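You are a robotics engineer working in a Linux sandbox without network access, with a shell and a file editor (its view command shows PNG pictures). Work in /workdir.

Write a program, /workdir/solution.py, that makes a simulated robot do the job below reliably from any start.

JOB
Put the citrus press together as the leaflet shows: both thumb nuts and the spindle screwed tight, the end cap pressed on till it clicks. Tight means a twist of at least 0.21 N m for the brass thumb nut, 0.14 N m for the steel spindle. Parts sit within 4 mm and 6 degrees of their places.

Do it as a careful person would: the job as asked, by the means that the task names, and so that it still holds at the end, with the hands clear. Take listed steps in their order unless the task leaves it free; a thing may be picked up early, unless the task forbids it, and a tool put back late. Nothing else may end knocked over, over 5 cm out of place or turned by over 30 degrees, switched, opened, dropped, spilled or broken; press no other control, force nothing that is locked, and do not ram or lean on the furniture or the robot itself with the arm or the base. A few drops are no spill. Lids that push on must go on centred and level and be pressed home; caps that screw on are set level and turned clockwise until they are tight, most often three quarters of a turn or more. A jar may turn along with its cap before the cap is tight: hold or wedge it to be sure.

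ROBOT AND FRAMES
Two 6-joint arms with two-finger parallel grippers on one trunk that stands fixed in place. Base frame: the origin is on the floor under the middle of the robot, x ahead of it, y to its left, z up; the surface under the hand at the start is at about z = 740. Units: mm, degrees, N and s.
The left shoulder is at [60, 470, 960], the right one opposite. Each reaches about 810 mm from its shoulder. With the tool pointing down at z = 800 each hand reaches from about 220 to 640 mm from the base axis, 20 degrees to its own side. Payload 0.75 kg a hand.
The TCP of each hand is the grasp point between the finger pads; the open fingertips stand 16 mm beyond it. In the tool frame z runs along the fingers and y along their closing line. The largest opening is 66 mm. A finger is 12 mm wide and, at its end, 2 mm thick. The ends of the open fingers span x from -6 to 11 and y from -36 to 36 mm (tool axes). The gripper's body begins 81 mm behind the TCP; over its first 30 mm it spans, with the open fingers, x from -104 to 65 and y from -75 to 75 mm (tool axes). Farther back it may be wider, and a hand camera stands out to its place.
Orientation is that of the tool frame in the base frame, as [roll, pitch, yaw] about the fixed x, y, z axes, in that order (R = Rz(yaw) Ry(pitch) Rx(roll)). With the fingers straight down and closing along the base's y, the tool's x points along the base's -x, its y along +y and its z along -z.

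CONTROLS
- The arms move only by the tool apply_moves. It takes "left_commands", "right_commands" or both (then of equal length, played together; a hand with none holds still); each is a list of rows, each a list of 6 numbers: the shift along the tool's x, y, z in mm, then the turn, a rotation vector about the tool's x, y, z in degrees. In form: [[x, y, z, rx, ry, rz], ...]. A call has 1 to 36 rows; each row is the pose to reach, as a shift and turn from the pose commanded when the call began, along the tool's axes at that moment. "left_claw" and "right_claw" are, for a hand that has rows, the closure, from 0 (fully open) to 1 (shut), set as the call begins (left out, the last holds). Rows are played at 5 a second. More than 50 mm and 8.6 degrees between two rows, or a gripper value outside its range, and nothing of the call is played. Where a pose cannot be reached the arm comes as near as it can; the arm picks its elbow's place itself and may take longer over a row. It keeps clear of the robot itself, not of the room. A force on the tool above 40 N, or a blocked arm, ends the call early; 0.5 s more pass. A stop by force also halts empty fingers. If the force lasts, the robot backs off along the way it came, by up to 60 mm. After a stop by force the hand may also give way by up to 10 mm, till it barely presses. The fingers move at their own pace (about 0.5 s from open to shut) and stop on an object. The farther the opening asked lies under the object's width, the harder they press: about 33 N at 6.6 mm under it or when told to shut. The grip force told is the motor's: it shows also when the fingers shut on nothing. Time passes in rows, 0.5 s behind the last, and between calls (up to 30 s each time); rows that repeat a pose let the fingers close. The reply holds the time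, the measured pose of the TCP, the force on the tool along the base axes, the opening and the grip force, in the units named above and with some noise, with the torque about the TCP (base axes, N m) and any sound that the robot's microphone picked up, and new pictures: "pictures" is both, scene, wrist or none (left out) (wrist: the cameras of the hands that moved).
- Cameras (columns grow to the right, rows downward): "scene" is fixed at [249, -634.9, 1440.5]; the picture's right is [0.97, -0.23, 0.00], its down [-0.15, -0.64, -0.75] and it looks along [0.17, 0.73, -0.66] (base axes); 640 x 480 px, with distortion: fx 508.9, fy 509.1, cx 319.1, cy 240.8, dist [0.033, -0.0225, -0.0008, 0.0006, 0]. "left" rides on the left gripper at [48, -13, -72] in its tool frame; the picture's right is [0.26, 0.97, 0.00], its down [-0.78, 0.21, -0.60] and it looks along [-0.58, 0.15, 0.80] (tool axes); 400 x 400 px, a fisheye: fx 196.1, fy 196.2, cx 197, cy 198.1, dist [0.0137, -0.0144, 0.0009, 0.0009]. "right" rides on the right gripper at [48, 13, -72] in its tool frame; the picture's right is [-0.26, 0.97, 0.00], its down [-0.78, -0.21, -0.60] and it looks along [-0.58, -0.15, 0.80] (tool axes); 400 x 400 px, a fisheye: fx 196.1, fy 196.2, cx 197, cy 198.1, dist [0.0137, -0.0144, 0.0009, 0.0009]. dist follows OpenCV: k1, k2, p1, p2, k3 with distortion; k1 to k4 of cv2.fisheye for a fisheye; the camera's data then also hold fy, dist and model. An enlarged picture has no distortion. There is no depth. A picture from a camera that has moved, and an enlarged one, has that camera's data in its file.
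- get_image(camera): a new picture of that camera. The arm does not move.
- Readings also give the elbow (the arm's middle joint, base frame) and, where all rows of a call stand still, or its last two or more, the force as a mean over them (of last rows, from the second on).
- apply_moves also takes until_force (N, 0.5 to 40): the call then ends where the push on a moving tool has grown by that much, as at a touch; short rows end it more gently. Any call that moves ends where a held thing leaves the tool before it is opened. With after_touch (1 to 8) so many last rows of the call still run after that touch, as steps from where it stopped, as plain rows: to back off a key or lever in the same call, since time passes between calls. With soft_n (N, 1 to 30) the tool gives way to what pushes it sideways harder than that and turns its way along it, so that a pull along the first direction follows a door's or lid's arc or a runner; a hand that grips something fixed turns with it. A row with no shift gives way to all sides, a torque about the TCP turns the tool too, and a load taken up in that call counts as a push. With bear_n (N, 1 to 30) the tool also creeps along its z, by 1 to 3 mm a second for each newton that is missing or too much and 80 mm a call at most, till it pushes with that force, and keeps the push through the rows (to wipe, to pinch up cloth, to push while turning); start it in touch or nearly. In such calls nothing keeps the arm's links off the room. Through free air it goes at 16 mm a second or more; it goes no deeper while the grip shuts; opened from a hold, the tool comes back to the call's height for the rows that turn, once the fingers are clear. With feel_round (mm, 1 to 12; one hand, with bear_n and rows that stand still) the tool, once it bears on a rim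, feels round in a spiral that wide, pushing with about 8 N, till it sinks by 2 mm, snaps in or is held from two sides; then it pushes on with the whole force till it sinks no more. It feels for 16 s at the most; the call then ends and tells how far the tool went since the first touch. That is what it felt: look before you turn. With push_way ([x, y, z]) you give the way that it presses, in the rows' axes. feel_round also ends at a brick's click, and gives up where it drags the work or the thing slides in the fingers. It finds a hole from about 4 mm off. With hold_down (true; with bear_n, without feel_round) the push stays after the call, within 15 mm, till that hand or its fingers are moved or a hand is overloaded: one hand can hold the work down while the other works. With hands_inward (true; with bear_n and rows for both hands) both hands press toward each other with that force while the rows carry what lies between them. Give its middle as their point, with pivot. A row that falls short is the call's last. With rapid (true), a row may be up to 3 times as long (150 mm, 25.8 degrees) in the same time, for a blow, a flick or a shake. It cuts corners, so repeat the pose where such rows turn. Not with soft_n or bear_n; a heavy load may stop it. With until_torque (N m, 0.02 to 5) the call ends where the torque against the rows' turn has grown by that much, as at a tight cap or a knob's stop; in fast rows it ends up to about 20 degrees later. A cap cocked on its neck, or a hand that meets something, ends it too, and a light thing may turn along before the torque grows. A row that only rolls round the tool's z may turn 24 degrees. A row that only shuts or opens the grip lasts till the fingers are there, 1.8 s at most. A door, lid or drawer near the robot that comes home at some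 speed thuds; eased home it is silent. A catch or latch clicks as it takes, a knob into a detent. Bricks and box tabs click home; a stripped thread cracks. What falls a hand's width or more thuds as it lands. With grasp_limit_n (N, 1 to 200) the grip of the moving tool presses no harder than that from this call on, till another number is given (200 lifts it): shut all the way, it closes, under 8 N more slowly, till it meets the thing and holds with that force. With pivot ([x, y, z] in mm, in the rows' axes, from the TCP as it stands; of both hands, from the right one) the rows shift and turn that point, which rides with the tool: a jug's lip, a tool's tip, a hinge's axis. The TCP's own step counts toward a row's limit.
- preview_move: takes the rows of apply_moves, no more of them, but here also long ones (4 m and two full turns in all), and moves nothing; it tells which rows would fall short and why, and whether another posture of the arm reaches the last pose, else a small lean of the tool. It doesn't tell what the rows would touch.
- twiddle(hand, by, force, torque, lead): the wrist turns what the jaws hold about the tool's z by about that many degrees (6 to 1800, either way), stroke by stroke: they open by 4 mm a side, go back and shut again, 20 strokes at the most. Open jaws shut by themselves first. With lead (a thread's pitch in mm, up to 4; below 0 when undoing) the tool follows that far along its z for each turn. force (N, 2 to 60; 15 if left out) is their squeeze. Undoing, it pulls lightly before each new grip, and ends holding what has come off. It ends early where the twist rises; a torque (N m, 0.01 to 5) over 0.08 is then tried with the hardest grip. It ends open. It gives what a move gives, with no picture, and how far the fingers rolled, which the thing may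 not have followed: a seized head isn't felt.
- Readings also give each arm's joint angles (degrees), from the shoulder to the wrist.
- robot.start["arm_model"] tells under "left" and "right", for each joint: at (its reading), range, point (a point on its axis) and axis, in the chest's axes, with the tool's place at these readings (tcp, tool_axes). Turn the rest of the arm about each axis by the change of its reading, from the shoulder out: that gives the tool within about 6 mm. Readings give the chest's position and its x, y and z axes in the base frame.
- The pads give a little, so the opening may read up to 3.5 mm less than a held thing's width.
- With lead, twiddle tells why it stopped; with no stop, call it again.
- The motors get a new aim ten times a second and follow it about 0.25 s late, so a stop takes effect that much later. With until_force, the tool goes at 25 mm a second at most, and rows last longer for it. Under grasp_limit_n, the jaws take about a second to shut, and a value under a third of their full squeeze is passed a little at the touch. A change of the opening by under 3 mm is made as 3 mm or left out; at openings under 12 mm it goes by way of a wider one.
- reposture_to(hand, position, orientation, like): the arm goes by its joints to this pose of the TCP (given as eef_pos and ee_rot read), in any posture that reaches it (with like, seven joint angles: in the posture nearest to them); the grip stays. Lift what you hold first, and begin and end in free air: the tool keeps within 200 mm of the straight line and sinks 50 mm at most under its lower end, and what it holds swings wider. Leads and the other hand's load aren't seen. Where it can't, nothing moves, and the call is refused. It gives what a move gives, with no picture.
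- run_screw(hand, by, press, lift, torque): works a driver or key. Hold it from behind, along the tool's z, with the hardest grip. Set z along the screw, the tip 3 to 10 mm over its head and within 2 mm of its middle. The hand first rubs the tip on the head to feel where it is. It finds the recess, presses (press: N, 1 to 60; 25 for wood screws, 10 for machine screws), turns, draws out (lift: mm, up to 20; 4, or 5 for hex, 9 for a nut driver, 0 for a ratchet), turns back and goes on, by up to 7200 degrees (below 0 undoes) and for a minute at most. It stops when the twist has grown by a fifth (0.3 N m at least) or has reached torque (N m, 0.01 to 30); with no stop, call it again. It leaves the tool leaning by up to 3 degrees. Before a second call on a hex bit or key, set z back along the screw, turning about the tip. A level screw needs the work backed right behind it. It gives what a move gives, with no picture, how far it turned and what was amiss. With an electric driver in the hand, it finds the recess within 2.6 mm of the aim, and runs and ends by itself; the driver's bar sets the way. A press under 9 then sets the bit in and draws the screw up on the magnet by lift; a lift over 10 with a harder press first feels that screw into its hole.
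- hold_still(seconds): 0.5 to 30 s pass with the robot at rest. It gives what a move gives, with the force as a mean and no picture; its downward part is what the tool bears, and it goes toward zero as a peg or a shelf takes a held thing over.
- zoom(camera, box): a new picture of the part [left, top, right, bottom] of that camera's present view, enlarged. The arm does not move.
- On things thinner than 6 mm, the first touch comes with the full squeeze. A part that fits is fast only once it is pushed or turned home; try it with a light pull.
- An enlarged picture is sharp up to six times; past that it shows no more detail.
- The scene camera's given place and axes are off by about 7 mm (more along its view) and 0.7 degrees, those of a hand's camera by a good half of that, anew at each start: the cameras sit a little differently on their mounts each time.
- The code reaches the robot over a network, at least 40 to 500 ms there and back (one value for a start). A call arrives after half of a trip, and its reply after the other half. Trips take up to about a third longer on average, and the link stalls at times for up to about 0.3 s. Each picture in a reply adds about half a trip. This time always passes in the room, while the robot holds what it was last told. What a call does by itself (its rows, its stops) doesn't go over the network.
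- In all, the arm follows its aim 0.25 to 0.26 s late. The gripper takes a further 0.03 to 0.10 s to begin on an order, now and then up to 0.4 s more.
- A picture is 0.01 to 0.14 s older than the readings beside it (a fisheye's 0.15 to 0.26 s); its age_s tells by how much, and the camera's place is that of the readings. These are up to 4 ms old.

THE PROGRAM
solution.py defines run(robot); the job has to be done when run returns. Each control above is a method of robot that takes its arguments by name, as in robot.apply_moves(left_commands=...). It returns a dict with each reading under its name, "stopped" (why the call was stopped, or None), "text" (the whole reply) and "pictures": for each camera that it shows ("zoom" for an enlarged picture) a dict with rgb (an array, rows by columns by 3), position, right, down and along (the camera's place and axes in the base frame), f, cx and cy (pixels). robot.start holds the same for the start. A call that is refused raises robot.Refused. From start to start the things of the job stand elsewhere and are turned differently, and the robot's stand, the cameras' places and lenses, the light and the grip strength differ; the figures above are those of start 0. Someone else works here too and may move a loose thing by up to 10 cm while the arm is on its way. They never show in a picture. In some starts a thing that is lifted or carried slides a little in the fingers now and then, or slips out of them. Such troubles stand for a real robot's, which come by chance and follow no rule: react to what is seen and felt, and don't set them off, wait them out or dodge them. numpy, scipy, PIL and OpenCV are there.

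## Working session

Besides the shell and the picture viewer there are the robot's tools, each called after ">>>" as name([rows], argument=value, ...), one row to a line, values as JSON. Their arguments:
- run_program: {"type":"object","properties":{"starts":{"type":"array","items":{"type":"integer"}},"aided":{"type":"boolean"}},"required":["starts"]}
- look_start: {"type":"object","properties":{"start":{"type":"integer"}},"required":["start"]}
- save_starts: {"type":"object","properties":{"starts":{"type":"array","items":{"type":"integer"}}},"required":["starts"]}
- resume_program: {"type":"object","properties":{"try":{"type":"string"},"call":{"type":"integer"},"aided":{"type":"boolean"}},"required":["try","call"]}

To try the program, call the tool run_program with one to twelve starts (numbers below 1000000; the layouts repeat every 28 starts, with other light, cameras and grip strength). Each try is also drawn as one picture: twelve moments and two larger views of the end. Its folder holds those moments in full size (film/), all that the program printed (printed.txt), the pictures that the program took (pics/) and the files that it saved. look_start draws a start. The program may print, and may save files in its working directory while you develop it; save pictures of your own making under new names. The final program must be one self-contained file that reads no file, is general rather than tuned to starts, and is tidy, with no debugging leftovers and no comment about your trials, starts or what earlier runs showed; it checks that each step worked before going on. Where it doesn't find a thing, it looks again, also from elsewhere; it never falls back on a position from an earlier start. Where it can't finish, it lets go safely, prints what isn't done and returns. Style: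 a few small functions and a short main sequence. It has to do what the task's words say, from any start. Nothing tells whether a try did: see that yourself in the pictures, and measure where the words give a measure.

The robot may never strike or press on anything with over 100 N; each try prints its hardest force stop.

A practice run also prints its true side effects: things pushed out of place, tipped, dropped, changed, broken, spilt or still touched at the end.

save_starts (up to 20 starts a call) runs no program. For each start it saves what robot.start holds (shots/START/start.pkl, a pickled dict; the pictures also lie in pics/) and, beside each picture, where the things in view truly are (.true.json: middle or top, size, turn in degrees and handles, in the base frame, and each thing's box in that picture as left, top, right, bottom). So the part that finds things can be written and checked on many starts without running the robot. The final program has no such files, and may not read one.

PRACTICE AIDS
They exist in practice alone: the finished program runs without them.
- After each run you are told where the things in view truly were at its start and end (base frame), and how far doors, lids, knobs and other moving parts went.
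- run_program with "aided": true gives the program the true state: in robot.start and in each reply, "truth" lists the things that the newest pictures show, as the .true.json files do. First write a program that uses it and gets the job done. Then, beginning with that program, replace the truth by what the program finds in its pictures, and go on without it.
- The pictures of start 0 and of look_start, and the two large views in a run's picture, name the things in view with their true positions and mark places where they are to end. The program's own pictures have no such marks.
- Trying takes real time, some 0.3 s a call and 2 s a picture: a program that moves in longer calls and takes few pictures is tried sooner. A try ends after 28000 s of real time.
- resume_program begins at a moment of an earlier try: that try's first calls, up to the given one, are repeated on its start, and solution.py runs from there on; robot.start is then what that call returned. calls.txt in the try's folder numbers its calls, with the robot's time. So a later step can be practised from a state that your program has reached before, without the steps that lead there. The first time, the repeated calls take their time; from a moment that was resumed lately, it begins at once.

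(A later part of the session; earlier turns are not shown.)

```bash
cd /workdir; cat src/e_*.py src/f_*.py
```

```text
# ---------------------------------------------------------------- what is known

class Node:
    """A pose relative to a parent node, or to the room, whose error the belief tracks."""

    def __init__(self, local=np.eye(4), parent=None):
        self.local, self.parent = local, parent

    @property
    def pose(self):
        return self.parent.pose @ self.local if self.parent else self.local

    def slopes(self):
        """How the pose's twist follows from the errors of the nodes: {node: 6 x 6}."""
        return {**(chain(transfer(self.local), self.parent.slopes()) if self.parent else {}), self: np.eye(6)}

    def correct(self, by):
        self.local = moved(self.local, by)


class Thing(Node):
    def __init__(self, kind):
        super().__init__()
        self.kind = kind

    @property
    def middle(self):
        return carry(self.pose, self.kind.bounds.middle)


class JointErrors:
    def __init__(self):
        self.value = np.zeros(6)

    def correct(self, by):
        self.value = self.value + by


class Stance(Node):
    """The true tool pose for one reading: the joints are off by a fixed amount and give under weight."""

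    def __init__(self, arm, reading):
        super().__init__()
        self.arm, self.reading, self.weight, self.looked = arm, reading, weight_on_joints(reading), False

    @property
    def joints(self):
        return self.reading + self.arm.offsets.value + self.arm.give.value * self.weight

    @property
    def pose(self):
        return tool_at(self.arm.side, self.joints) @ self.local

    def slopes(self):
        J = jacobian(self.arm.side, self.joints)
        return {self.arm.offsets: J, self.arm.give: J * self.weight, self: np.eye(6)}


def about_point(noise, T):
    """The noise of a node's twist, given as that of a frame at T on the node."""
    return transfer(inv(T)) @ noise @ transfer(inv(T)).T


def chain(matrix, slopes):
    return {node: matrix @ slope for node, slope in slopes.items()}


def relative(frame, node):
    """The pose of node as seen from frame, and its slopes."""
    T = inv(frame.pose) @ node.pose
    slopes = chain(-transfer(T), frame.slopes())
    for other, slope in node.slopes().items():
        slopes[other] = slopes.get(other, 0) + slope
    return T, slopes


class Belief:
    """An extended Kalman filter over nodes with six unknowns each."""

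    def __init__(self):
        self.nodes, self.cov = [], np.zeros((0, 0))

    def rows(self, slopes):
        return np.hstack([slopes.get(node, np.zeros((6, 6))) for node in self.nodes] + [np.zeros((6, 0))])

    def doubt(self, slopes):
        J = self.rows(slopes)
        return J @ self.cov @ J.T

    def define(self, node, noise, slopes=None):
        """Gives node a new error: a blend of present errors, plus noise."""
        J = self.rows(slopes or {})
        cross = J @ self.cov
        self.cov = np.block([[self.cov, cross.T], [cross, cross @ J.T + noise]])
        self.nodes.append(node)
        if self.nodes.count(node) > 1:
            self.forget(node)
        return node

    def forget(self, node):
        k = self.nodes.index(node)
        block = slice(6 * k, 6 * k + 6)
        self.cov = np.delete(np.delete(self.cov, block, 0), block, 1)
        del self.nodes[k]

    def loosen(self, node, noise):
        self.define(node, noise, {node: np.eye(6)})

    def attach(self, node, parent, noise):
        """Leaves node where it is, but lets it ride on parent from now on."""
        node.local, slopes = relative(parent, node)
        node.parent = parent
        self.define(node, noise, slopes)

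    def measure(self, frame, node, seen, weight, pull=0):
        """Takes in that node is at the pose seen from frame. weight is that pose's inverse
        covariance, pull the slope that the evidence still has there."""
        total = np.zeros(len(self.cov))
        for _ in range(4):
            T, slopes = relative(frame, node)
            J = self.rows(slopes)
            gain = self.cov @ J.T @ np.linalg.inv(np.eye(6) + weight @ J @ self.cov @ J.T)
            change = gain @ (weight @ (twist(T, seen) + J @ total) + pull) - total
            total += change
            for each, by in zip(self.nodes, change.reshape(-1, 6)):
                each.correct(by)
            if abs(change).max() < 0.3:
                break
        self.cov = self.cov - gain @ weight @ J @ self.cov
        self.cov = (self.cov + self.cov.T) / 2


# ---------------------------------------------------------------- pictures

def camera_pose(picture):
    axes = np.array([picture["right"], picture["down"], picture["along"]]).T
    return pose(picture["position"], np.degrees(Rotation.from_matrix(axes).as_rotvec()))


def whole_view_pixels(picture, points):
    """Where points in a camera's frame lie in its whole fisheye picture."""
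    across = np.hypot(points[:, 0], points[:, 1]) + 1e-9
    off = np.minimum(np.arctan2(across, points[:, 2]), 1.3)
    return points[:, :2] * (picture["f"] * off / across)[:, None] + [picture["cx"], picture["cy"]]


def tints(rgb):
    """Per pixel: red and blue against green, and brightness, as logarithms."""
    r, g, b = np.moveaxis(np.float32(rgb) + 8, -1, 0)
    return np.log(np.stack([r / g, b / g, (r + g + b) / 3], -1))


def wood_tint(images):
    pixels = np.vstack([tints(image[::3, ::3]).reshape(-1, 3) for image in images])
    red, blue, _ = pixels.T
    wood = pixels[(red - blue > 0.3) & (abs(red + 0.7 * blue) < 0.2)]
    return np.median(wood[wood[:, 2] > np.percentile(wood[:, 2], 30)], 0)


def likeness(colour, tint):
    """From 0 to 1: how well tints, taken relative to the table's, go with a part's colour."""
    red, blue, bright = np.moveaxis(tint, -1, 0)
    redness = red + 0.7 * blue
    grey = ramp(blue - red, 0.18, 0.4) * ramp(abs(redness), 0.25, 0.15)
    return {"red": ramp(redness, 0.12, 0.28),
            "brass": ramp(-redness, 0.09, 0.2),
            "pine": ramp(0.2 * bright - redness, -0.03, 0.12) * ramp(blue - red, 0.45, 0.3),
            "black": np.maximum(grey * ramp(bright, 0, -0.4), ramp(bright, -0.8, -1.1) * ramp(redness, 0.25, 0.15)),
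            "white": ramp(blue - red, 0.15, 0.35) * ramp(bright, -0.3, 0),
            "steel": grey,
            "table": ramp(bright, -1.2, 0)}[colour]


class Camera:
    """A hand's camera at one moment."""

    def __init__(self, arm):
        self.arm, self.stance = arm, arm.stances[-1]

    @property
    def pose(self):
        return self.stance.pose @ self.arm.mount.local

    def slopes(self):
        return {**chain(transfer(self.arm.mount.local), self.stance.slopes()), self.arm.mount: np.eye(6)}


class View:
    """An enlarged picture, the camera that took it, and how the arms stood at that time."""

    def __init__(self, picture, arm):
        self.camera, self.arms = Camera(arm), [(each.stances[-1], each.gap) for each in (arm, arm.other)]
        self.camera.stance.looked = True
        self.focal, self.centre = picture["f"], np.array([picture["cx"], picture["cy"]])
        self.size = np.array(np.shape(picture["rgb"])[1::-1])
        self.image = cv2.GaussianBlur(np.uint8(picture["rgb"]), (0, 0), 0.8)
        self.level, self.colours = np.float16(cv2.GaussianBlur(self.image.mean(2), (0, 0), 2.5) + 30), {}

    def robot_pieces(self):
        pieces = [piece for stance, gap in self.arms for piece in arm_pieces(stance.arm.side, stance.joints, gap)]
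        return pieces + [(np.eye(4), PLATFORM)]

    def project(self, points):
        return points[..., :2] / np.maximum(points[..., 2:], 1) * self.focal + self.centre

    def shows(self, pixels):
        return ((pixels > 3) & (pixels < self.size - 4)).all(-1)

    def off_middle(self, point):
        return norm(self.project(carry(inv(self.camera.pose), point)) / self.size - 0.5)

    def trace(self, T, edges):
        """Pixels and normals of the edges of a part at T in the camera's frame."""
        pixels = self.project(carry(T, edges[:, :3]))
        along = unit(self.project(carry(T, edges[:, :3] + 0.2 * edges[:, 3:])) - pixels)
        return pixels, along[:, ::-1] * [1, -1]

    def ridges(self):
        """For eight directions, how much more of an edge lies at each pixel than round about."""
        gx, gy = (cv2.Sobel(self.image, cv2.CV_32F, *d) / (4 * self.level[..., None]) for d in ((1, 0), (0, 1)))
        xx, xy, yy = (gx * gx).sum(2), (gx * gy).sum(2), (gy * gy).sum(2)
        total, maps = xx + yy + 1e-6, []
        for a in np.arange(8, dtype=np.float32) * np.float32(np.pi / 8):
            share = (np.cos(a) ** 2 * xx + np.sin(2 * a) * xy + np.sin(a) ** 2 * yy) / total
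            ridge = cv2.blur(cv2.dilate(total / (total + 0.02) * np.square(share * share), None), (3, 3))
            maps.append(np.int8(127 * (ridge - cv2.blur(ridge, (31, 31)))))
        return np.array(maps)

    def edginess(self, pixels, normals):
        direction = np.round(np.arctan2(normals[:, 1], normals[:, 0]) * 8 / np.pi).astype(int) % 8
        x, y = np.moveaxis(np.clip(pixels + 0.5, 0, self.size - 1).astype(int), -1, 0)
        return self.ridges[direction, y, x] / 127

    def snap(self, pixels, normals, reach):
        """How far along each normal the nearest strong edge lies, and how strong it is."""
        offsets = np.arange(-reach - 1, reach + 1.01, 0.5)
        lines = pixels[:, None] + offsets[:, None] * normals[:, None]
        aside = normals[:, None, ::-1] * [1.5, -1.5]
        image = np.float32(self.image)
        profile = sum(cv2.remap(image, np.float32(lines + k * aside), None, cv2.INTER_LINEAR,
                                borderMode=cv2.BORDER_REPLICATE) for k in (-1, 0, 1)) / 3
        x, y = pixels.astype(int).T
        rise = norm(profile[:, 4:] - profile[:, :-4], axis=2) / self.level[y, x, None]
        before, here, after, offsets = rise[:, :-2], rise[:, 1:-1], rise[:, 2:], offsets[3:-3]
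        merit = ((here >= before) & (here > after)) * np.minimum(here, 0.6) * np.exp(-(offsets / reach) ** 2)
        best = np.arange(len(pixels)), merit.argmax(1)
        a, b, c, found = before[best], here[best], after[best], merit[best] > 0
        return offsets[best[1]] + found * 0.25 * (a - c) / np.minimum(a - 2 * b + c, -1e-6), found * ramp(b, 0.03, 0.16)

    def visible(self, points, others):
        """Which of these points of the room are neither behind the robot nor behind the other things."""
        eye, free = self.camera.pose[:3, 3], np.ones(len(points), bool)
        for T, shape in self.robot_pieces() + [(thing.pose, thing.kind) for thing in others]:
            back = inv(T)
            free[free] = ~shape.hides(carry(back, points[free]), carry(back, eye))
        return free

    def outlook(self):
        """A picture of how steeply the camera looks down on the table, past the robot."""
        C, (columns, rows) = self.camera.pose, (np.arange(4, n, 8) for n in self.size)
        rays = unit(grid(columns - self.centre[0], rows - self.centre[1], [self.focal])) @ C[:3, :3].T
        steep = np.maximum(-rays[:, 2], 0.01)
        clear = self.visible(C[:3, 3] + rays * ((C[2, 3] - TABLE) / steep)[:, None], [])
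        return cv2.erode(np.float32(clear * steep ** 2).reshape(len(columns), -1).T, None)

    def colour(self, name):
        """A picture of how much each place has that colour."""
        if name not in self.colours:
            self.colours[name] = np.uint8(255 * likeness(name, tints(self.image[::2, ::2]) - self.camera.arm.wood))
        return self.colours[name] / np.float32(255)

    def uncovered(self, things):
        """A half-size picture of the outlook, without where these things show."""
        picture = cv2.resize(self.outlook, self.size // 2)
        for thing in things:
            for points in thing.kind.outlines:
                points = carry(inv(self.camera.pose) @ thing.pose, points)
                if points[:, 2].min() > 10:
                    outline = cv2.convexHull(np.int32(self.project(points) / 2))
                    cv2.polylines(cv2.fillConvexPoly(picture, outline, 0), [outline], True, 0, 3)
        return picture

    def edges_of(self, kind, T, others, gap=4):
        """The edges that a part at T in the camera's frame shows, about gap pixels apart."""
        edges = kind.edges(inv(T)[:3, 3], max(0.4, gap * max(T[2, 3], 40) / self.focal))
        pixels = self.project(carry(T, edges[:, :3]))
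        apart = np.sort(np.unique(np.round(pixels * 2 / gap) @ (1, 1e4), return_index=True)[1])
        edges = edges[apart[self.shows(pixels[apart])]]
        return edges[self.visible(carry(self.camera.pose @ T, edges[:, :3]), others)]

    def pixel_slopes(self, T, points):
        """For each point of a part at T: its pixel's motion for the part's twist, 2 x 6."""
        steps = [self.project(carry(moved(T, step), points)) for step in np.eye(6) * 0.01]
        return (np.stack(steps, -1) - self.project(carry(T, points))[..., None]) * 100


Sighting = namedtuple("Sighting", "pose weight pull found count surprise")


def slide(view, edges, T, doubt):
    """The twist that moves the edges, within the doubt, to where the picture has most like them.
    It tries shifts in the picture, and the one other motion that changes their shape most."""
    edges, root = edges[::1 + len(edges) // 130], np.linalg.cholesky(doubt)
    J = view.pixel_slopes(T, edges[:, :3])
    warps = np.einsum("ni,nij->nj", view.trace(T, edges)[1], J - J.mean(0)) @ root
    _, sizes, ways = np.linalg.svd(warps / np.sqrt(len(edges)), full_matrices=False)
    way, count, J = root @ ways[0], min(int(sizes[0]), 10), J.mean(0)
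    doubt = doubt - np.outer(way, way) * (1 - 1 / (1 + count) ** 2)
    scatter = J @ doubt @ J.T + np.eye(2)
    reach = min(int(3 * np.sqrt(scatter.diagonal().max())), 45)
    offsets = grid(*[np.arange(-reach, reach + 1, 1 + reach // 15)] * 2)
    unlikely = ((offsets @ np.linalg.inv(scatter)) * offsets).sum(1)
    offsets, unlikely, tried = offsets[unlikely < 10], unlikely[unlikely < 10], []
    for amount in np.arange(-count, count + 1) * 2.5 / (count + 0.5):
        pixels, normals = view.trace(moved(T, amount * way), edges)
        merit = view.edginess(pixels + offsets[:, None], normals).mean(1) - 0.005 * (unlikely + amount ** 2)
        tried.append((merit.max(), amount * way + doubt @ J.T @ np.linalg.solve(scatter, offsets[merit.argmax()])))
    return max(tried, key=first)[1]


def fit_from(start, view, kind, expected, doubt, others):
    edges = view.edges_of(kind, moved(expected, start), others)
    if len(edges) < 15:
        return None
    by, prior = start + slide(view, edges, moved(expected, start), doubt), np.linalg.inv(doubt)
    grain = max(1, kind.roughness * view.focal / norm(expected[:3, 3]))
    for step, reach in enumerate(np.array([4, 3, 2, 1, 1]) + grain):
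        T = moved(expected, by)
        edges = view.edges_of(kind, T, others) if step in (0, 3) else edges
        edges = edges[view.shows(view.project(carry(T, edges[:, :3])))]
        if len(edges) < 15:
            return None
        pixels, normals = view.trace(T, edges)
        misses, strength = view.snap(pixels, normals, reach)
        J, change = np.einsum("ni,nij->nj", normals, view.pixel_slopes(T, edges[:, :3])), np.zeros(6)
        for width in np.array([0.6, 0.4, 0.3, 0.3]) * (reach + grain - 1):
            weights = strength / (1 + ((misses - J @ change) / width) ** 2) ** 2
            weight = J.T @ (J * weights[:, None])
            change = np.linalg.solve(weight + prior, J.T @ (weights * misses) - prior @ by)
        by = by + change
    sight = inv(T)[:3, 3] - kind.bounds.middle
    blur = 0.08 + 0.3 * norm(sight) / view.focal
    slack = spread(blur, 0.08 + 20 * blur / kind.bounds.radius)
    slack[:3, :3] += (0.003 + blur / kind.radius) ** 2 * np.outer(sight, sight)
    slack = about_point(slack, shift(*kind.bounds.middle))
    found = (strength * (abs(misses - J @ change) < grain)).mean()
    soften = np.linalg.inv(np.eye(6) + weight @ slack)
    return Sighting(moved(expected, by), soften @ weight, soften @ prior @ by, found, len(edges), np.sqrt(by @ prior @ by))


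def fit(view, kind, expected, doubt, others, tries=0):
    """Fits a part's edges to the picture, with so many more tries if the fit is poor. Gives its pose in
    the camera's frame, with the share of its edges that were found; or None where too little of it shows."""
    best, chance = fit_from(np.zeros(6), view, kind, expected, doubt, others), np.random.default_rng(0)
    for k in range(tries):
        if best is None or best.found > 0.75:
            break
        start = np.linalg.cholesky(doubt) @ chance.normal(size=6)
        again = fit_from(0.7 * start if k % 2 else twist(expected, best.pose) + 0.1 * k ** 0.5 * start,
                         view, kind, expected, doubt, others)
        if again and again.count > 0.7 * best.count and again.found - 0.02 * again.surprise > best.found - 0.02 * best.surprise:
            best = again
    return best
```

```bash
cd /workdir; cat src/g_*.py src/h_*.py src/i_*.py
```

```text
# ---------------------------------------------------------------- the arms

STANCE_DOUBT = spread(1.1, 0.2)
SAG = 0.135  # a joint hangs this far below its command for each N m,
DRAG, DRAG_UNDER_LOAD = 0.1, 0.09  # and trails it by this much, and so much more for each N m


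def read_pose(reply, name):
    turn = Rotation.from_euler("xyz", reply[name + "_ee_rot"], degrees=True).as_rotvec()
    return pose(reply[name + "_eef_pos"], np.degrees(turn))


class Arm:
    """One arm. Its pose and joints are the true ones, as far as these are known."""

    def __init__(self, world, name):
        self.world, self.name, self.side = world, name, SIDES[name]
        belief, start = world.belief, world.robot.start
        self.signs = np.array([-self.side, 1, 1, -self.side, 1, -self.side])
        self.offsets = belief.define(JointErrors(), spread(3, 3))
        self.give = belief.define(JointErrors(), spread((0, 0.08, 0.08), 0))
        self.given_mount = inv(read_pose(start, name)) @ camera_pose(start["pictures"][name])
        self.mount = belief.define(Node(self.given_mount), spread(3, 0.4))
        self.wood = wood_tint([start["pictures"][name]["rgb"]])
        self.stances, self.held, self.hold, self.way_out = [], None, None, None
        self.read(start)
        self.lags, self.unsure = np.zeros((2, 6)), True
        self.command = self.commands_for(self.joints).mean(0)

    @property
    def other(self):
        return next(arm for arm in self.world.arms if arm is not self)

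    @property
    def pose(self):
        return self.stances[-1].pose

    @property
    def joints(self):
        return self.stances[-1].joints

    @property
    def reading(self):
        return self.stances[-1].reading

    def slopes(self):
        return self.stances[-1].slopes()

    def read(self, reply):
        self.gap = reply[self.name + "_finger_gap"]
        self.stand(np.delete(reply[self.name + "_joint angles"], 2) * self.signs, read_pose(reply, self.name))

    def stand(self, reading, read):
        """Starts a new stance where the tool has moved. Its error is like the last one's if that is near."""
        J = jacobian(self.side, reading) * np.repeat([1, 3], 3)[:, None]
        miss = twist(tool_at(self.side, reading), read) * np.repeat([1, 3], 3)
        reading = reading + np.linalg.solve(J.T @ J + 0.5 * np.eye(6), J.T @ miss)
        change = abs(reading - self.reading).max() if self.stances else np.inf
        if change > 0.02:
            kept, stance = np.exp(-change / 25), Stance(self, reading)
            slopes = {last: kept * np.eye(6) for last in self.stances[-1:]}
            for last in slopes:
                stance.correct(kept * twist(np.eye(4), last.local))
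            self.stances.append(self.world.belief.define(stance, (1 - kept ** 2) * STANCE_DOUBT, slopes))
            for old in self.stances[:-1]:
                if not old.looked or old in self.stances[:-10]:
                    self.stances.remove(old)
                    self.world.belief.forget(old)

    def commands_for(self, q):
        """The commands that should bring the joints to q from above and from below."""
        weight = weight_on_joints(q)
        drag = np.outer((-1, 1), DRAG + DRAG_UNDER_LOAD * abs(weight))
        return q - self.offsets.value - (self.give.value + SAG) * weight + drag + self.lags

    def act(self, control, command=None, **arguments):
        """Calls a control that leaves this command standing; without one it has to be guessed."""
        reply = self.world.call(control, **arguments)
        short = re.search(r"short by ([\d.]+) mm", reply["text"])
        if command is None or reply["stopped"] or short:
            self.unsure, command = True, self.commands_for(self.joints).mean(0)
        self.command = command
        for arm in self.world.arms if "now the measured one" in (reply["stopped"] or "") else ():
            arm.unsure, arm.command = True, arm.reading
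        if short and float(short[1]) > 8:
            raise FellShort(f"the {self.name} arm fell short")
        return reply

    def jump(self, command):
        """In free air: has the robot take the joints to a command near by."""
        T, like = tool_at(self.side, command), np.insert(command * self.signs, 2, 0)
        turn = Rotation.from_matrix(T[:3, :3]).as_euler("xyz", degrees=True)
        reply = self.act("reposture_to", command, hand=self.name, position=T[:3, 3].tolist(),
                         orientation=turn.tolist(), like=like.tolist())
        if reply["stopped"]:
            raise Trouble(reply["stopped"])
        self.unsure = False

    def play(self, commands, **options):
        """Plays commanded joint angles as rows."""
        start, rows, commands = tool_at(self.side, self.command), [], sweep(self.side, [self.command] + commands, 1.25)
        for k, q in enumerate(commands, 1):
            rows.append(twist(start, tool_at(self.side, q)).tolist())
            if k == len(commands) or len(rows) == 36 or norm(rows[-1][3:]) > 90:
                if why := self.act("apply_moves", q, **{self.name + "_commands": rows}, **options)["stopped"]:
                    raise Trouble(why)
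                start, rows = tool_at(self.side, self.command), []

    def let_slide(self, rows):
        """Allows for how the held thing may slide between the pads, and roll on them, in so many rows."""
        sliding = about_point(spread((0.3, 0.05, 0.3), (0.1, 0.7, 0.1)), inv(self.held.local) @ PAD)
        self.world.belief.loosen(self.held, rows * (sliding + spread(0, (0, 0, 0.4))))

    def follow(self, path, touching=False, **options):
        """Moves through these joint angles. In free air it learns from what it falls short."""
        low, high = self.commands_for(self.joints)
        rising, commands = ramp(self.command, low, np.maximum(high, low + 0.05)), []
        for before, q in itertools.pairwise([self.joints] + path):
            low, high = self.commands_for(q)
            rising = np.clip(rising + 12 * (q - before) / np.maximum(high - low, 0.2), 0, 1)
            commands.append(low + rising * (high - low))
        if self.held:
            self.let_slide(min(len(path), 16))
        self.play(commands + commands[-1:], **options)
        if abs(path[-1] - self.joints).max() > 20:
            self.act("hold_still", seconds=0.5)
            raise FellShort(f"the {self.name} arm went another way")
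        if self.unsure and not touching:
            self.command = self.command + self.joints - path[-1]
        elif not touching:
            self.lags = np.clip(self.lags + 0.25 * (path[-1] - self.joints) * [rising < 0.03, rising > 0.97], -0.6, 0.6)

    def go(self, *poses, step=20, touching=False, **options):
        """Moves the tool in straight lines through these poses."""
        path = [self.joints]
        for T in poses:
            leg = straight(self.side, path[-1], T @ inv(self.stances[-1].local), step)
            if leg is None:
                raise Trouble(f"the {self.name} arm cannot go there in a straight line")
            path += leg
        self.follow(path[1:], touching, **options)

    def fly(self, path):
        """Follows a path through free air, and has the robot confirm the command at its end.
        Rows may get stuck where the wrist is straight; a jump gets past that."""
        try:
            self.follow(path)
        except FellShort:
            beyond = [q for q in path if q[4] * np.sign(path[-1][4]) > 12]
            if abs(self.reading[4]) > 6 or path[0][4] * path[-1][4] > 0 or not beyond:
                raise
            self.jump(self.commands_for(beyond[0]).mean(0))
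            self.follow(beyond)
        with contextlib.suppress(Refusal):
            self.jump(self.command)

    def open(self, gap):
        self.play([self.command] * 3, **{self.name + "_claw": 1 - min(gap, OPEN) / OPEN})

    def zoom(self, points):
        """A view of these points; None if they lie outside the camera's picture."""
        whole = self.world.robot.start["pictures"][self.name]
        size = np.array(np.shape(whole["rgb"])[1::-1])
        pixels = whole_view_pixels(whole, carry(inv(Camera(self).pose), points))
        low, high = np.clip(pixels.min(0), 0, size), np.clip(pixels.max(0), 0, size)
        if min(high - low) < 8:
            return None
        half = size * np.clip(max((high - low) / size), 1 / 6, 0.6) / 2
        middle = np.clip((low + high) / 2, half + 10, size - half - 10)
        reply = self.world.robot.zoom(camera=self.name, box=[int(v) for v in (*(middle - half), *(middle + half))])
        picture = reply["pictures"]["zoom"]
        self.stand(self.reading, camera_pose(picture) @ inv(self.given_mount))
        return View(picture, self)


# ---------------------------------------------------------------- searching the table

CELL = 3.0
WHOLE_TABLE = np.array([[200.0, -560.0], [800.0, 560.0]])


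def colour_map(outlooks, colour, area, height):
    """Seen from above: how much each cell of the area has that colour at that height."""
    size, total = np.ceil(np.ptp(area, axis=0) / CELL).astype(int)[::-1], np.float32([0, 0.1])
    cells = np.array([[0, CELL, area[0, 0]], [CELL, 0, area[0, 1]], [0, 0, TABLE + height], [0, 0, 1]])
    for view, weight in outlooks.items():
        lens = np.array([[view.focal, 0, view.centre[0], 0], [0, view.focal, view.centre[1], 0], [0, 0, 2, 0]])
        total = total + cv2.warpPerspective(np.dstack([view.colour(colour) * weight, weight]),
                                            lens @ inv(view.camera.pose) @ cells, size,
                                            flags=cv2.INTER_LINEAR | cv2.WARP_INVERSE_MAP)
    return total[..., 0] / total[..., 1]


def footprint(kind, T):
    """A filter that answers to the part's outline from above and against what lies round it."""
    spots = np.round(carry(T, kind.skin)[:, :2] / CELL).astype(int)
    half = abs(spots).max() + 4
    inside = np.zeros((2 * half + 1, 2 * half + 1), np.float32)
    inside[tuple((spots + half).T)] = 1
    inside = cv2.morphologyEx(inside, cv2.MORPH_CLOSE, None)
    around = cv2.dilate(inside, None, iterations=3) - cv2.dilate(inside, None)
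    return inside / inside.sum() - around / around.sum()


def yaws_of(kind, rest):
    return np.arange(0, kind.symmetry or (1 if abs(rest[2, 2]) > 0.99 else 360), 12 if kind.symmetry else 20)


def colour_hints(kind, rest, outlooks, area):
    """Likely places of a part by its colour alone: (strength, x and y, yaw)."""
    top = min(carry(rest, kind.solids[0].skin(10))[:, 2].max(), 60)
    evidence = colour_map(outlooks, kind.colour, area, top if kind.symmetry else 0.75 * top)
    if not kind.symmetry:
        wide = cv2.morphologyEx(cv2.morphologyEx(evidence, cv2.MORPH_CLOSE, np.ones((5, 5))), cv2.MORPH_OPEN, np.ones((25, 25)))
        evidence = np.maximum(evidence - cv2.dilate(wide, np.ones((5, 5))), 0)
    yaws = yaws_of(kind, rest)
    answers = np.array([cv2.filter2D(evidence, -1, footprint(kind, about("z", yaw) @ rest)) for yaw in yaws])
    merit, hints = answers.max(0).ravel(), []
    places = grid(*[np.arange(n) for n in evidence.shape]) * CELL + area[0]
    while len(hints) < 4 + 2 * kind.count and merit.max() > max([0.06] + [0.3 * hint[0] for hint in hints]):
        k = merit.argmax()
        hints.append((merit[k], places[k], yaws[answers.reshape(len(yaws), -1)[:, k].argmax()]))
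        merit[norm(places - places[k], axis=1) < 12 + kind.radius / 2] = 0
    return hints


def edge_vote(kind, T, views, others, lifts=(0,)):
    """Shifts a part about T to where the views show most of its edges: (merit, pose)."""
    steps = np.arange(-1, 1.01, 1.5 / (9 + kind.radius / 6)) * (9 + kind.radius / 6)
    offsets, middle = grid(steps, steps, lifts), carry(T, kind.bounds.middle)
    total, count = np.zeros((len(steps), len(steps), len(lifts))), 30
    for view in views:
        back = inv(view.camera.pose)
        edges = view.edges_of(kind, back @ T, others, gap=4 + kind.radius / 12)
        if len(edges):
            pixels, normals = view.trace(back @ T, edges)
            slid = view.project(carry(back, middle + offsets)) - view.project(carry(back, middle))
            votes = view.edginess(pixels + slid[:, None], normals).sum(1).reshape(total.shape)
            total += (votes + maximum_filter(votes, (3, 3, 1))) / 2
            count += len(edges)
    return total.max() / count, shift(*offsets[total.argmax()]) @ T


def best_views(views, point, count):
    """Those views that show a point most directly and from nearest."""
    def rank(view):
        way = point - view.camera.pose[:3, 3]
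        return norm(way) * (1 + angle(way, -UP) / 60) * (1 + 3 * ramp(view.off_middle(point), 0.35, 0.7))

    return sorted((view for view in views if view.off_middle(point) < 0.7 and view.visible(point[None], [])[0]), key=rank)[:count]


def clearance(points, kind, T):
    """How far points of the table are, at least, from the outline of a part at T."""
    return Hull(carry(T, kind.skin[::2])[:, :2]).beyond(points)


def vote_round(kind, rest, place, yaw, views, others, odd):
    """The best (merit, pose) near a hint, over the turns of the part and, if odd, over its heights."""
    def vote(place, yaw, lifts=(0,)):
        return (*edge_vote(kind, shift(*place, TABLE) @ about("z", yaw) @ rest, views, others, lifts), yaw)

    yaws = yaw + np.arange(0, kind.symmetry, 90) if kind.symmetry else yaws_of(kind, rest)
    if any(other.kind is RACK and clearance(place, RACK, other.pose) < 0 for other in others):
        best = max((vote(place, yaw, np.arange(5, 36, 2.5) if len(yaws) == 1 else (35,)) for yaw in yaws), key=first)
    else:
        best = max((vote(place, yaw) for yaw in yaws), key=first)
        if odd and len(yaws) == 1:
            best = max((best[0] + 0.04, *best[1:]), vote(place, yaw, np.arange(5, 21, 2.5)), key=first)
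    for step in (6, 3, 1.5) if len(yaws) > 1 else ():
        place, lift = carry(best[1], kind.bounds.middle)[:2], (best[1][2, 3] - rest[2, 3] - TABLE,)
        best = max(best, vote(place, best[2] - step, lift), vote(place, best[2] + step, lift), key=first)
    return best[:2]


def right_way_round(T, views):
    """The spindle's pose T, or its reverse if the darker end is not the threaded one."""
    lead = 0
    for view in views:
        ends = [view.project(carry(inv(view.camera.pose) @ T, grid((-2, 0, 2), (-2, 0, 2), range(z, z + 16, 2))))
                for z in (6, 48)]
        if view.shows(np.array(ends)).all():
            thread, stub = (view.image[tuple(pixels.astype(int).T[::-1])].mean() for pixels in ends)
            lead += np.log(stub / thread)
    return T if lead >= 0 else T @ shift(z=70.5) @ about("x", 180)


def support(views, kind, T, doubt, others):
    """The share of a part's edges that the views show, were it at about T."""
    fits = [fit(view, kind, inv(view.camera.pose) @ T, doubt, others) for view in views]
    return np.mean([seen.found for seen in fits if seen] or [0])


def candidates(kinds, views, area, others, odd=False):
    """Where the views may show such parts: (merit, kind, pose), best first; a sure one has a merit
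    over 1.2. With odd they may also have fallen over or lie on something."""
    solid = [other for other in others if other.kind is not RACK]
    outlooks, found = {view: view.uncovered(solid) for view in views}, []
    for kind in kinds:
        for rest in kind.rests[:None if odd else 1]:
            for strength, place, yaw in colour_hints(kind, rest, outlooks, area):
                near = best_views(views, np.r_[place, TABLE + 20], 5)
                around = [other for other in others if norm(other.middle[:2] - place) < 120 + other.kind.bounds.radius]
                merit, T = vote_round(kind, rest, place, yaw, near, around, odd)
                if merit > 0.15:
                    T = right_way_round(T, near[:3]) if kind is SPINDLE and T[2, 2] < 0.5 else T
                    merit += support(near[:4], kind, T, spread(2, 1), around)
                    found.append((merit + 0.25 * min(strength, 0.6) - 0.05 * (T[2, 2] < -0.9), kind, T))
    return sorted(found, key=first, reverse=True)


def clashes(kind, T, others):
    """Whether a part at T would be partly inside one of the others."""
    def sunk(kind, T, other, other_T):
        return other.holds(carry(inv(other_T) @ T, kind.skin)).mean()

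    return any(sunk(kind, T, other.kind, other.pose) > 0.15 or sunk(other.kind, other.pose, kind, T) > 0.15
               or norm(other.middle - carry(T, kind.bounds.middle)) < 14 for other in others)


# ---------------------------------------------------------------- looking

BALL = np.vstack([np.eye(3), -np.eye(3), unit(grid(*[[-1.0, 1.0]] * 3))])


class World:
    """The robot, the things on the table, and what is known of both."""

    def __init__(self, robot):
        self.robot, self.belief, self.things, self.base, self.rounds = robot, Belief(), [], None, 0
        self.table, self.tabletop = Node(shift(z=TABLE)), None
        self.heard, self.trying, self.failed = "", None, []
        self.leeway = 0  # by how much a grasp may cut into the margins
        self.arms = [Arm(self, name) for name in SIDES]

    def call(self, control, **arguments):
        try:
            reply = getattr(self.robot, control)(**arguments)
        except self.robot.Refused as refusal:
            raise Refusal(f"{control} was refused: {refusal}") from refusal
        for arm in self.arms:
            arm.read(reply)
        self.heard += str(reply.get("heard", ""))
        return reply

    def settle(self, thing, T, mm=2.0, degrees=2.0):
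        """Notes that a thing lies at about T."""
        flat = thing.kind.at_rest(T)
        T, noise = (T, spread(mm, 2 * degrees)) if flat is None else (flat, spread((mm, mm, 0.1), (0.05, 0.05, degrees)))
        thing.parent, thing.local = self.table, shift(z=-TABLE) @ T
        self.belief.define(thing, about_point(noise, inv(T) @ shift(*carry(T, thing.kind.bounds.middle))))
        if thing not in self.things:
            self.things.append(thing)

    def lose(self, thing):
        self.things.remove(thing)
        self.belief.forget(thing)

    def mistrust(self, thing):
        """Allows for a thing having been nudged on the table, or having slid in the fingers."""
        if thing.parent is self.table:
            self.settle(thing, thing.pose, 4, 5)
        elif thing.parent in self.arms:
            thing.parent.let_slide(400)
        else:
            self.belief.loosen(thing, spread(2, 3))

    def loose(self):
        return [thing for thing in self.things if thing.parent is self.table and thing.kind not in (BASE, RACK)]

    def refine(self, view, thing, least=0.45, tries=2):
        """Corrects the belief by the thing's edges in this view. Tells whether they were found;
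        None if too little of it shows to tell."""
        if view is None:
            return None
        expected, slopes = relative(view.camera, thing)
        others = [other for other in self.things if other is not thing]
        seen = fit(view, thing.kind, expected, 2 * self.belief.doubt(slopes) + spread(0.3, 0.3), others, tries)
        if seen is None or seen.found < least * thing.kind.crispness or seen.surprise > 5:
            return False if seen and seen.count > 70 else None
        self.belief.measure(view.camera, thing, seen.pose, seen.weight, seen.pull)
        return True

    def examine(self, arm, centre, radius, tries=2):
        """Looks at a spot and refines all that shows there: {thing: whether it was found}."""
        view = arm.zoom(centre + radius * BALL)
        near = [thing for thing in self.things
                if thing.kind.bounds.beyond(carry(inv(thing.pose), centre)) < 1.3 * radius]
        return {thing: self.refine(view, thing, tries=tries) for thing in near}
```

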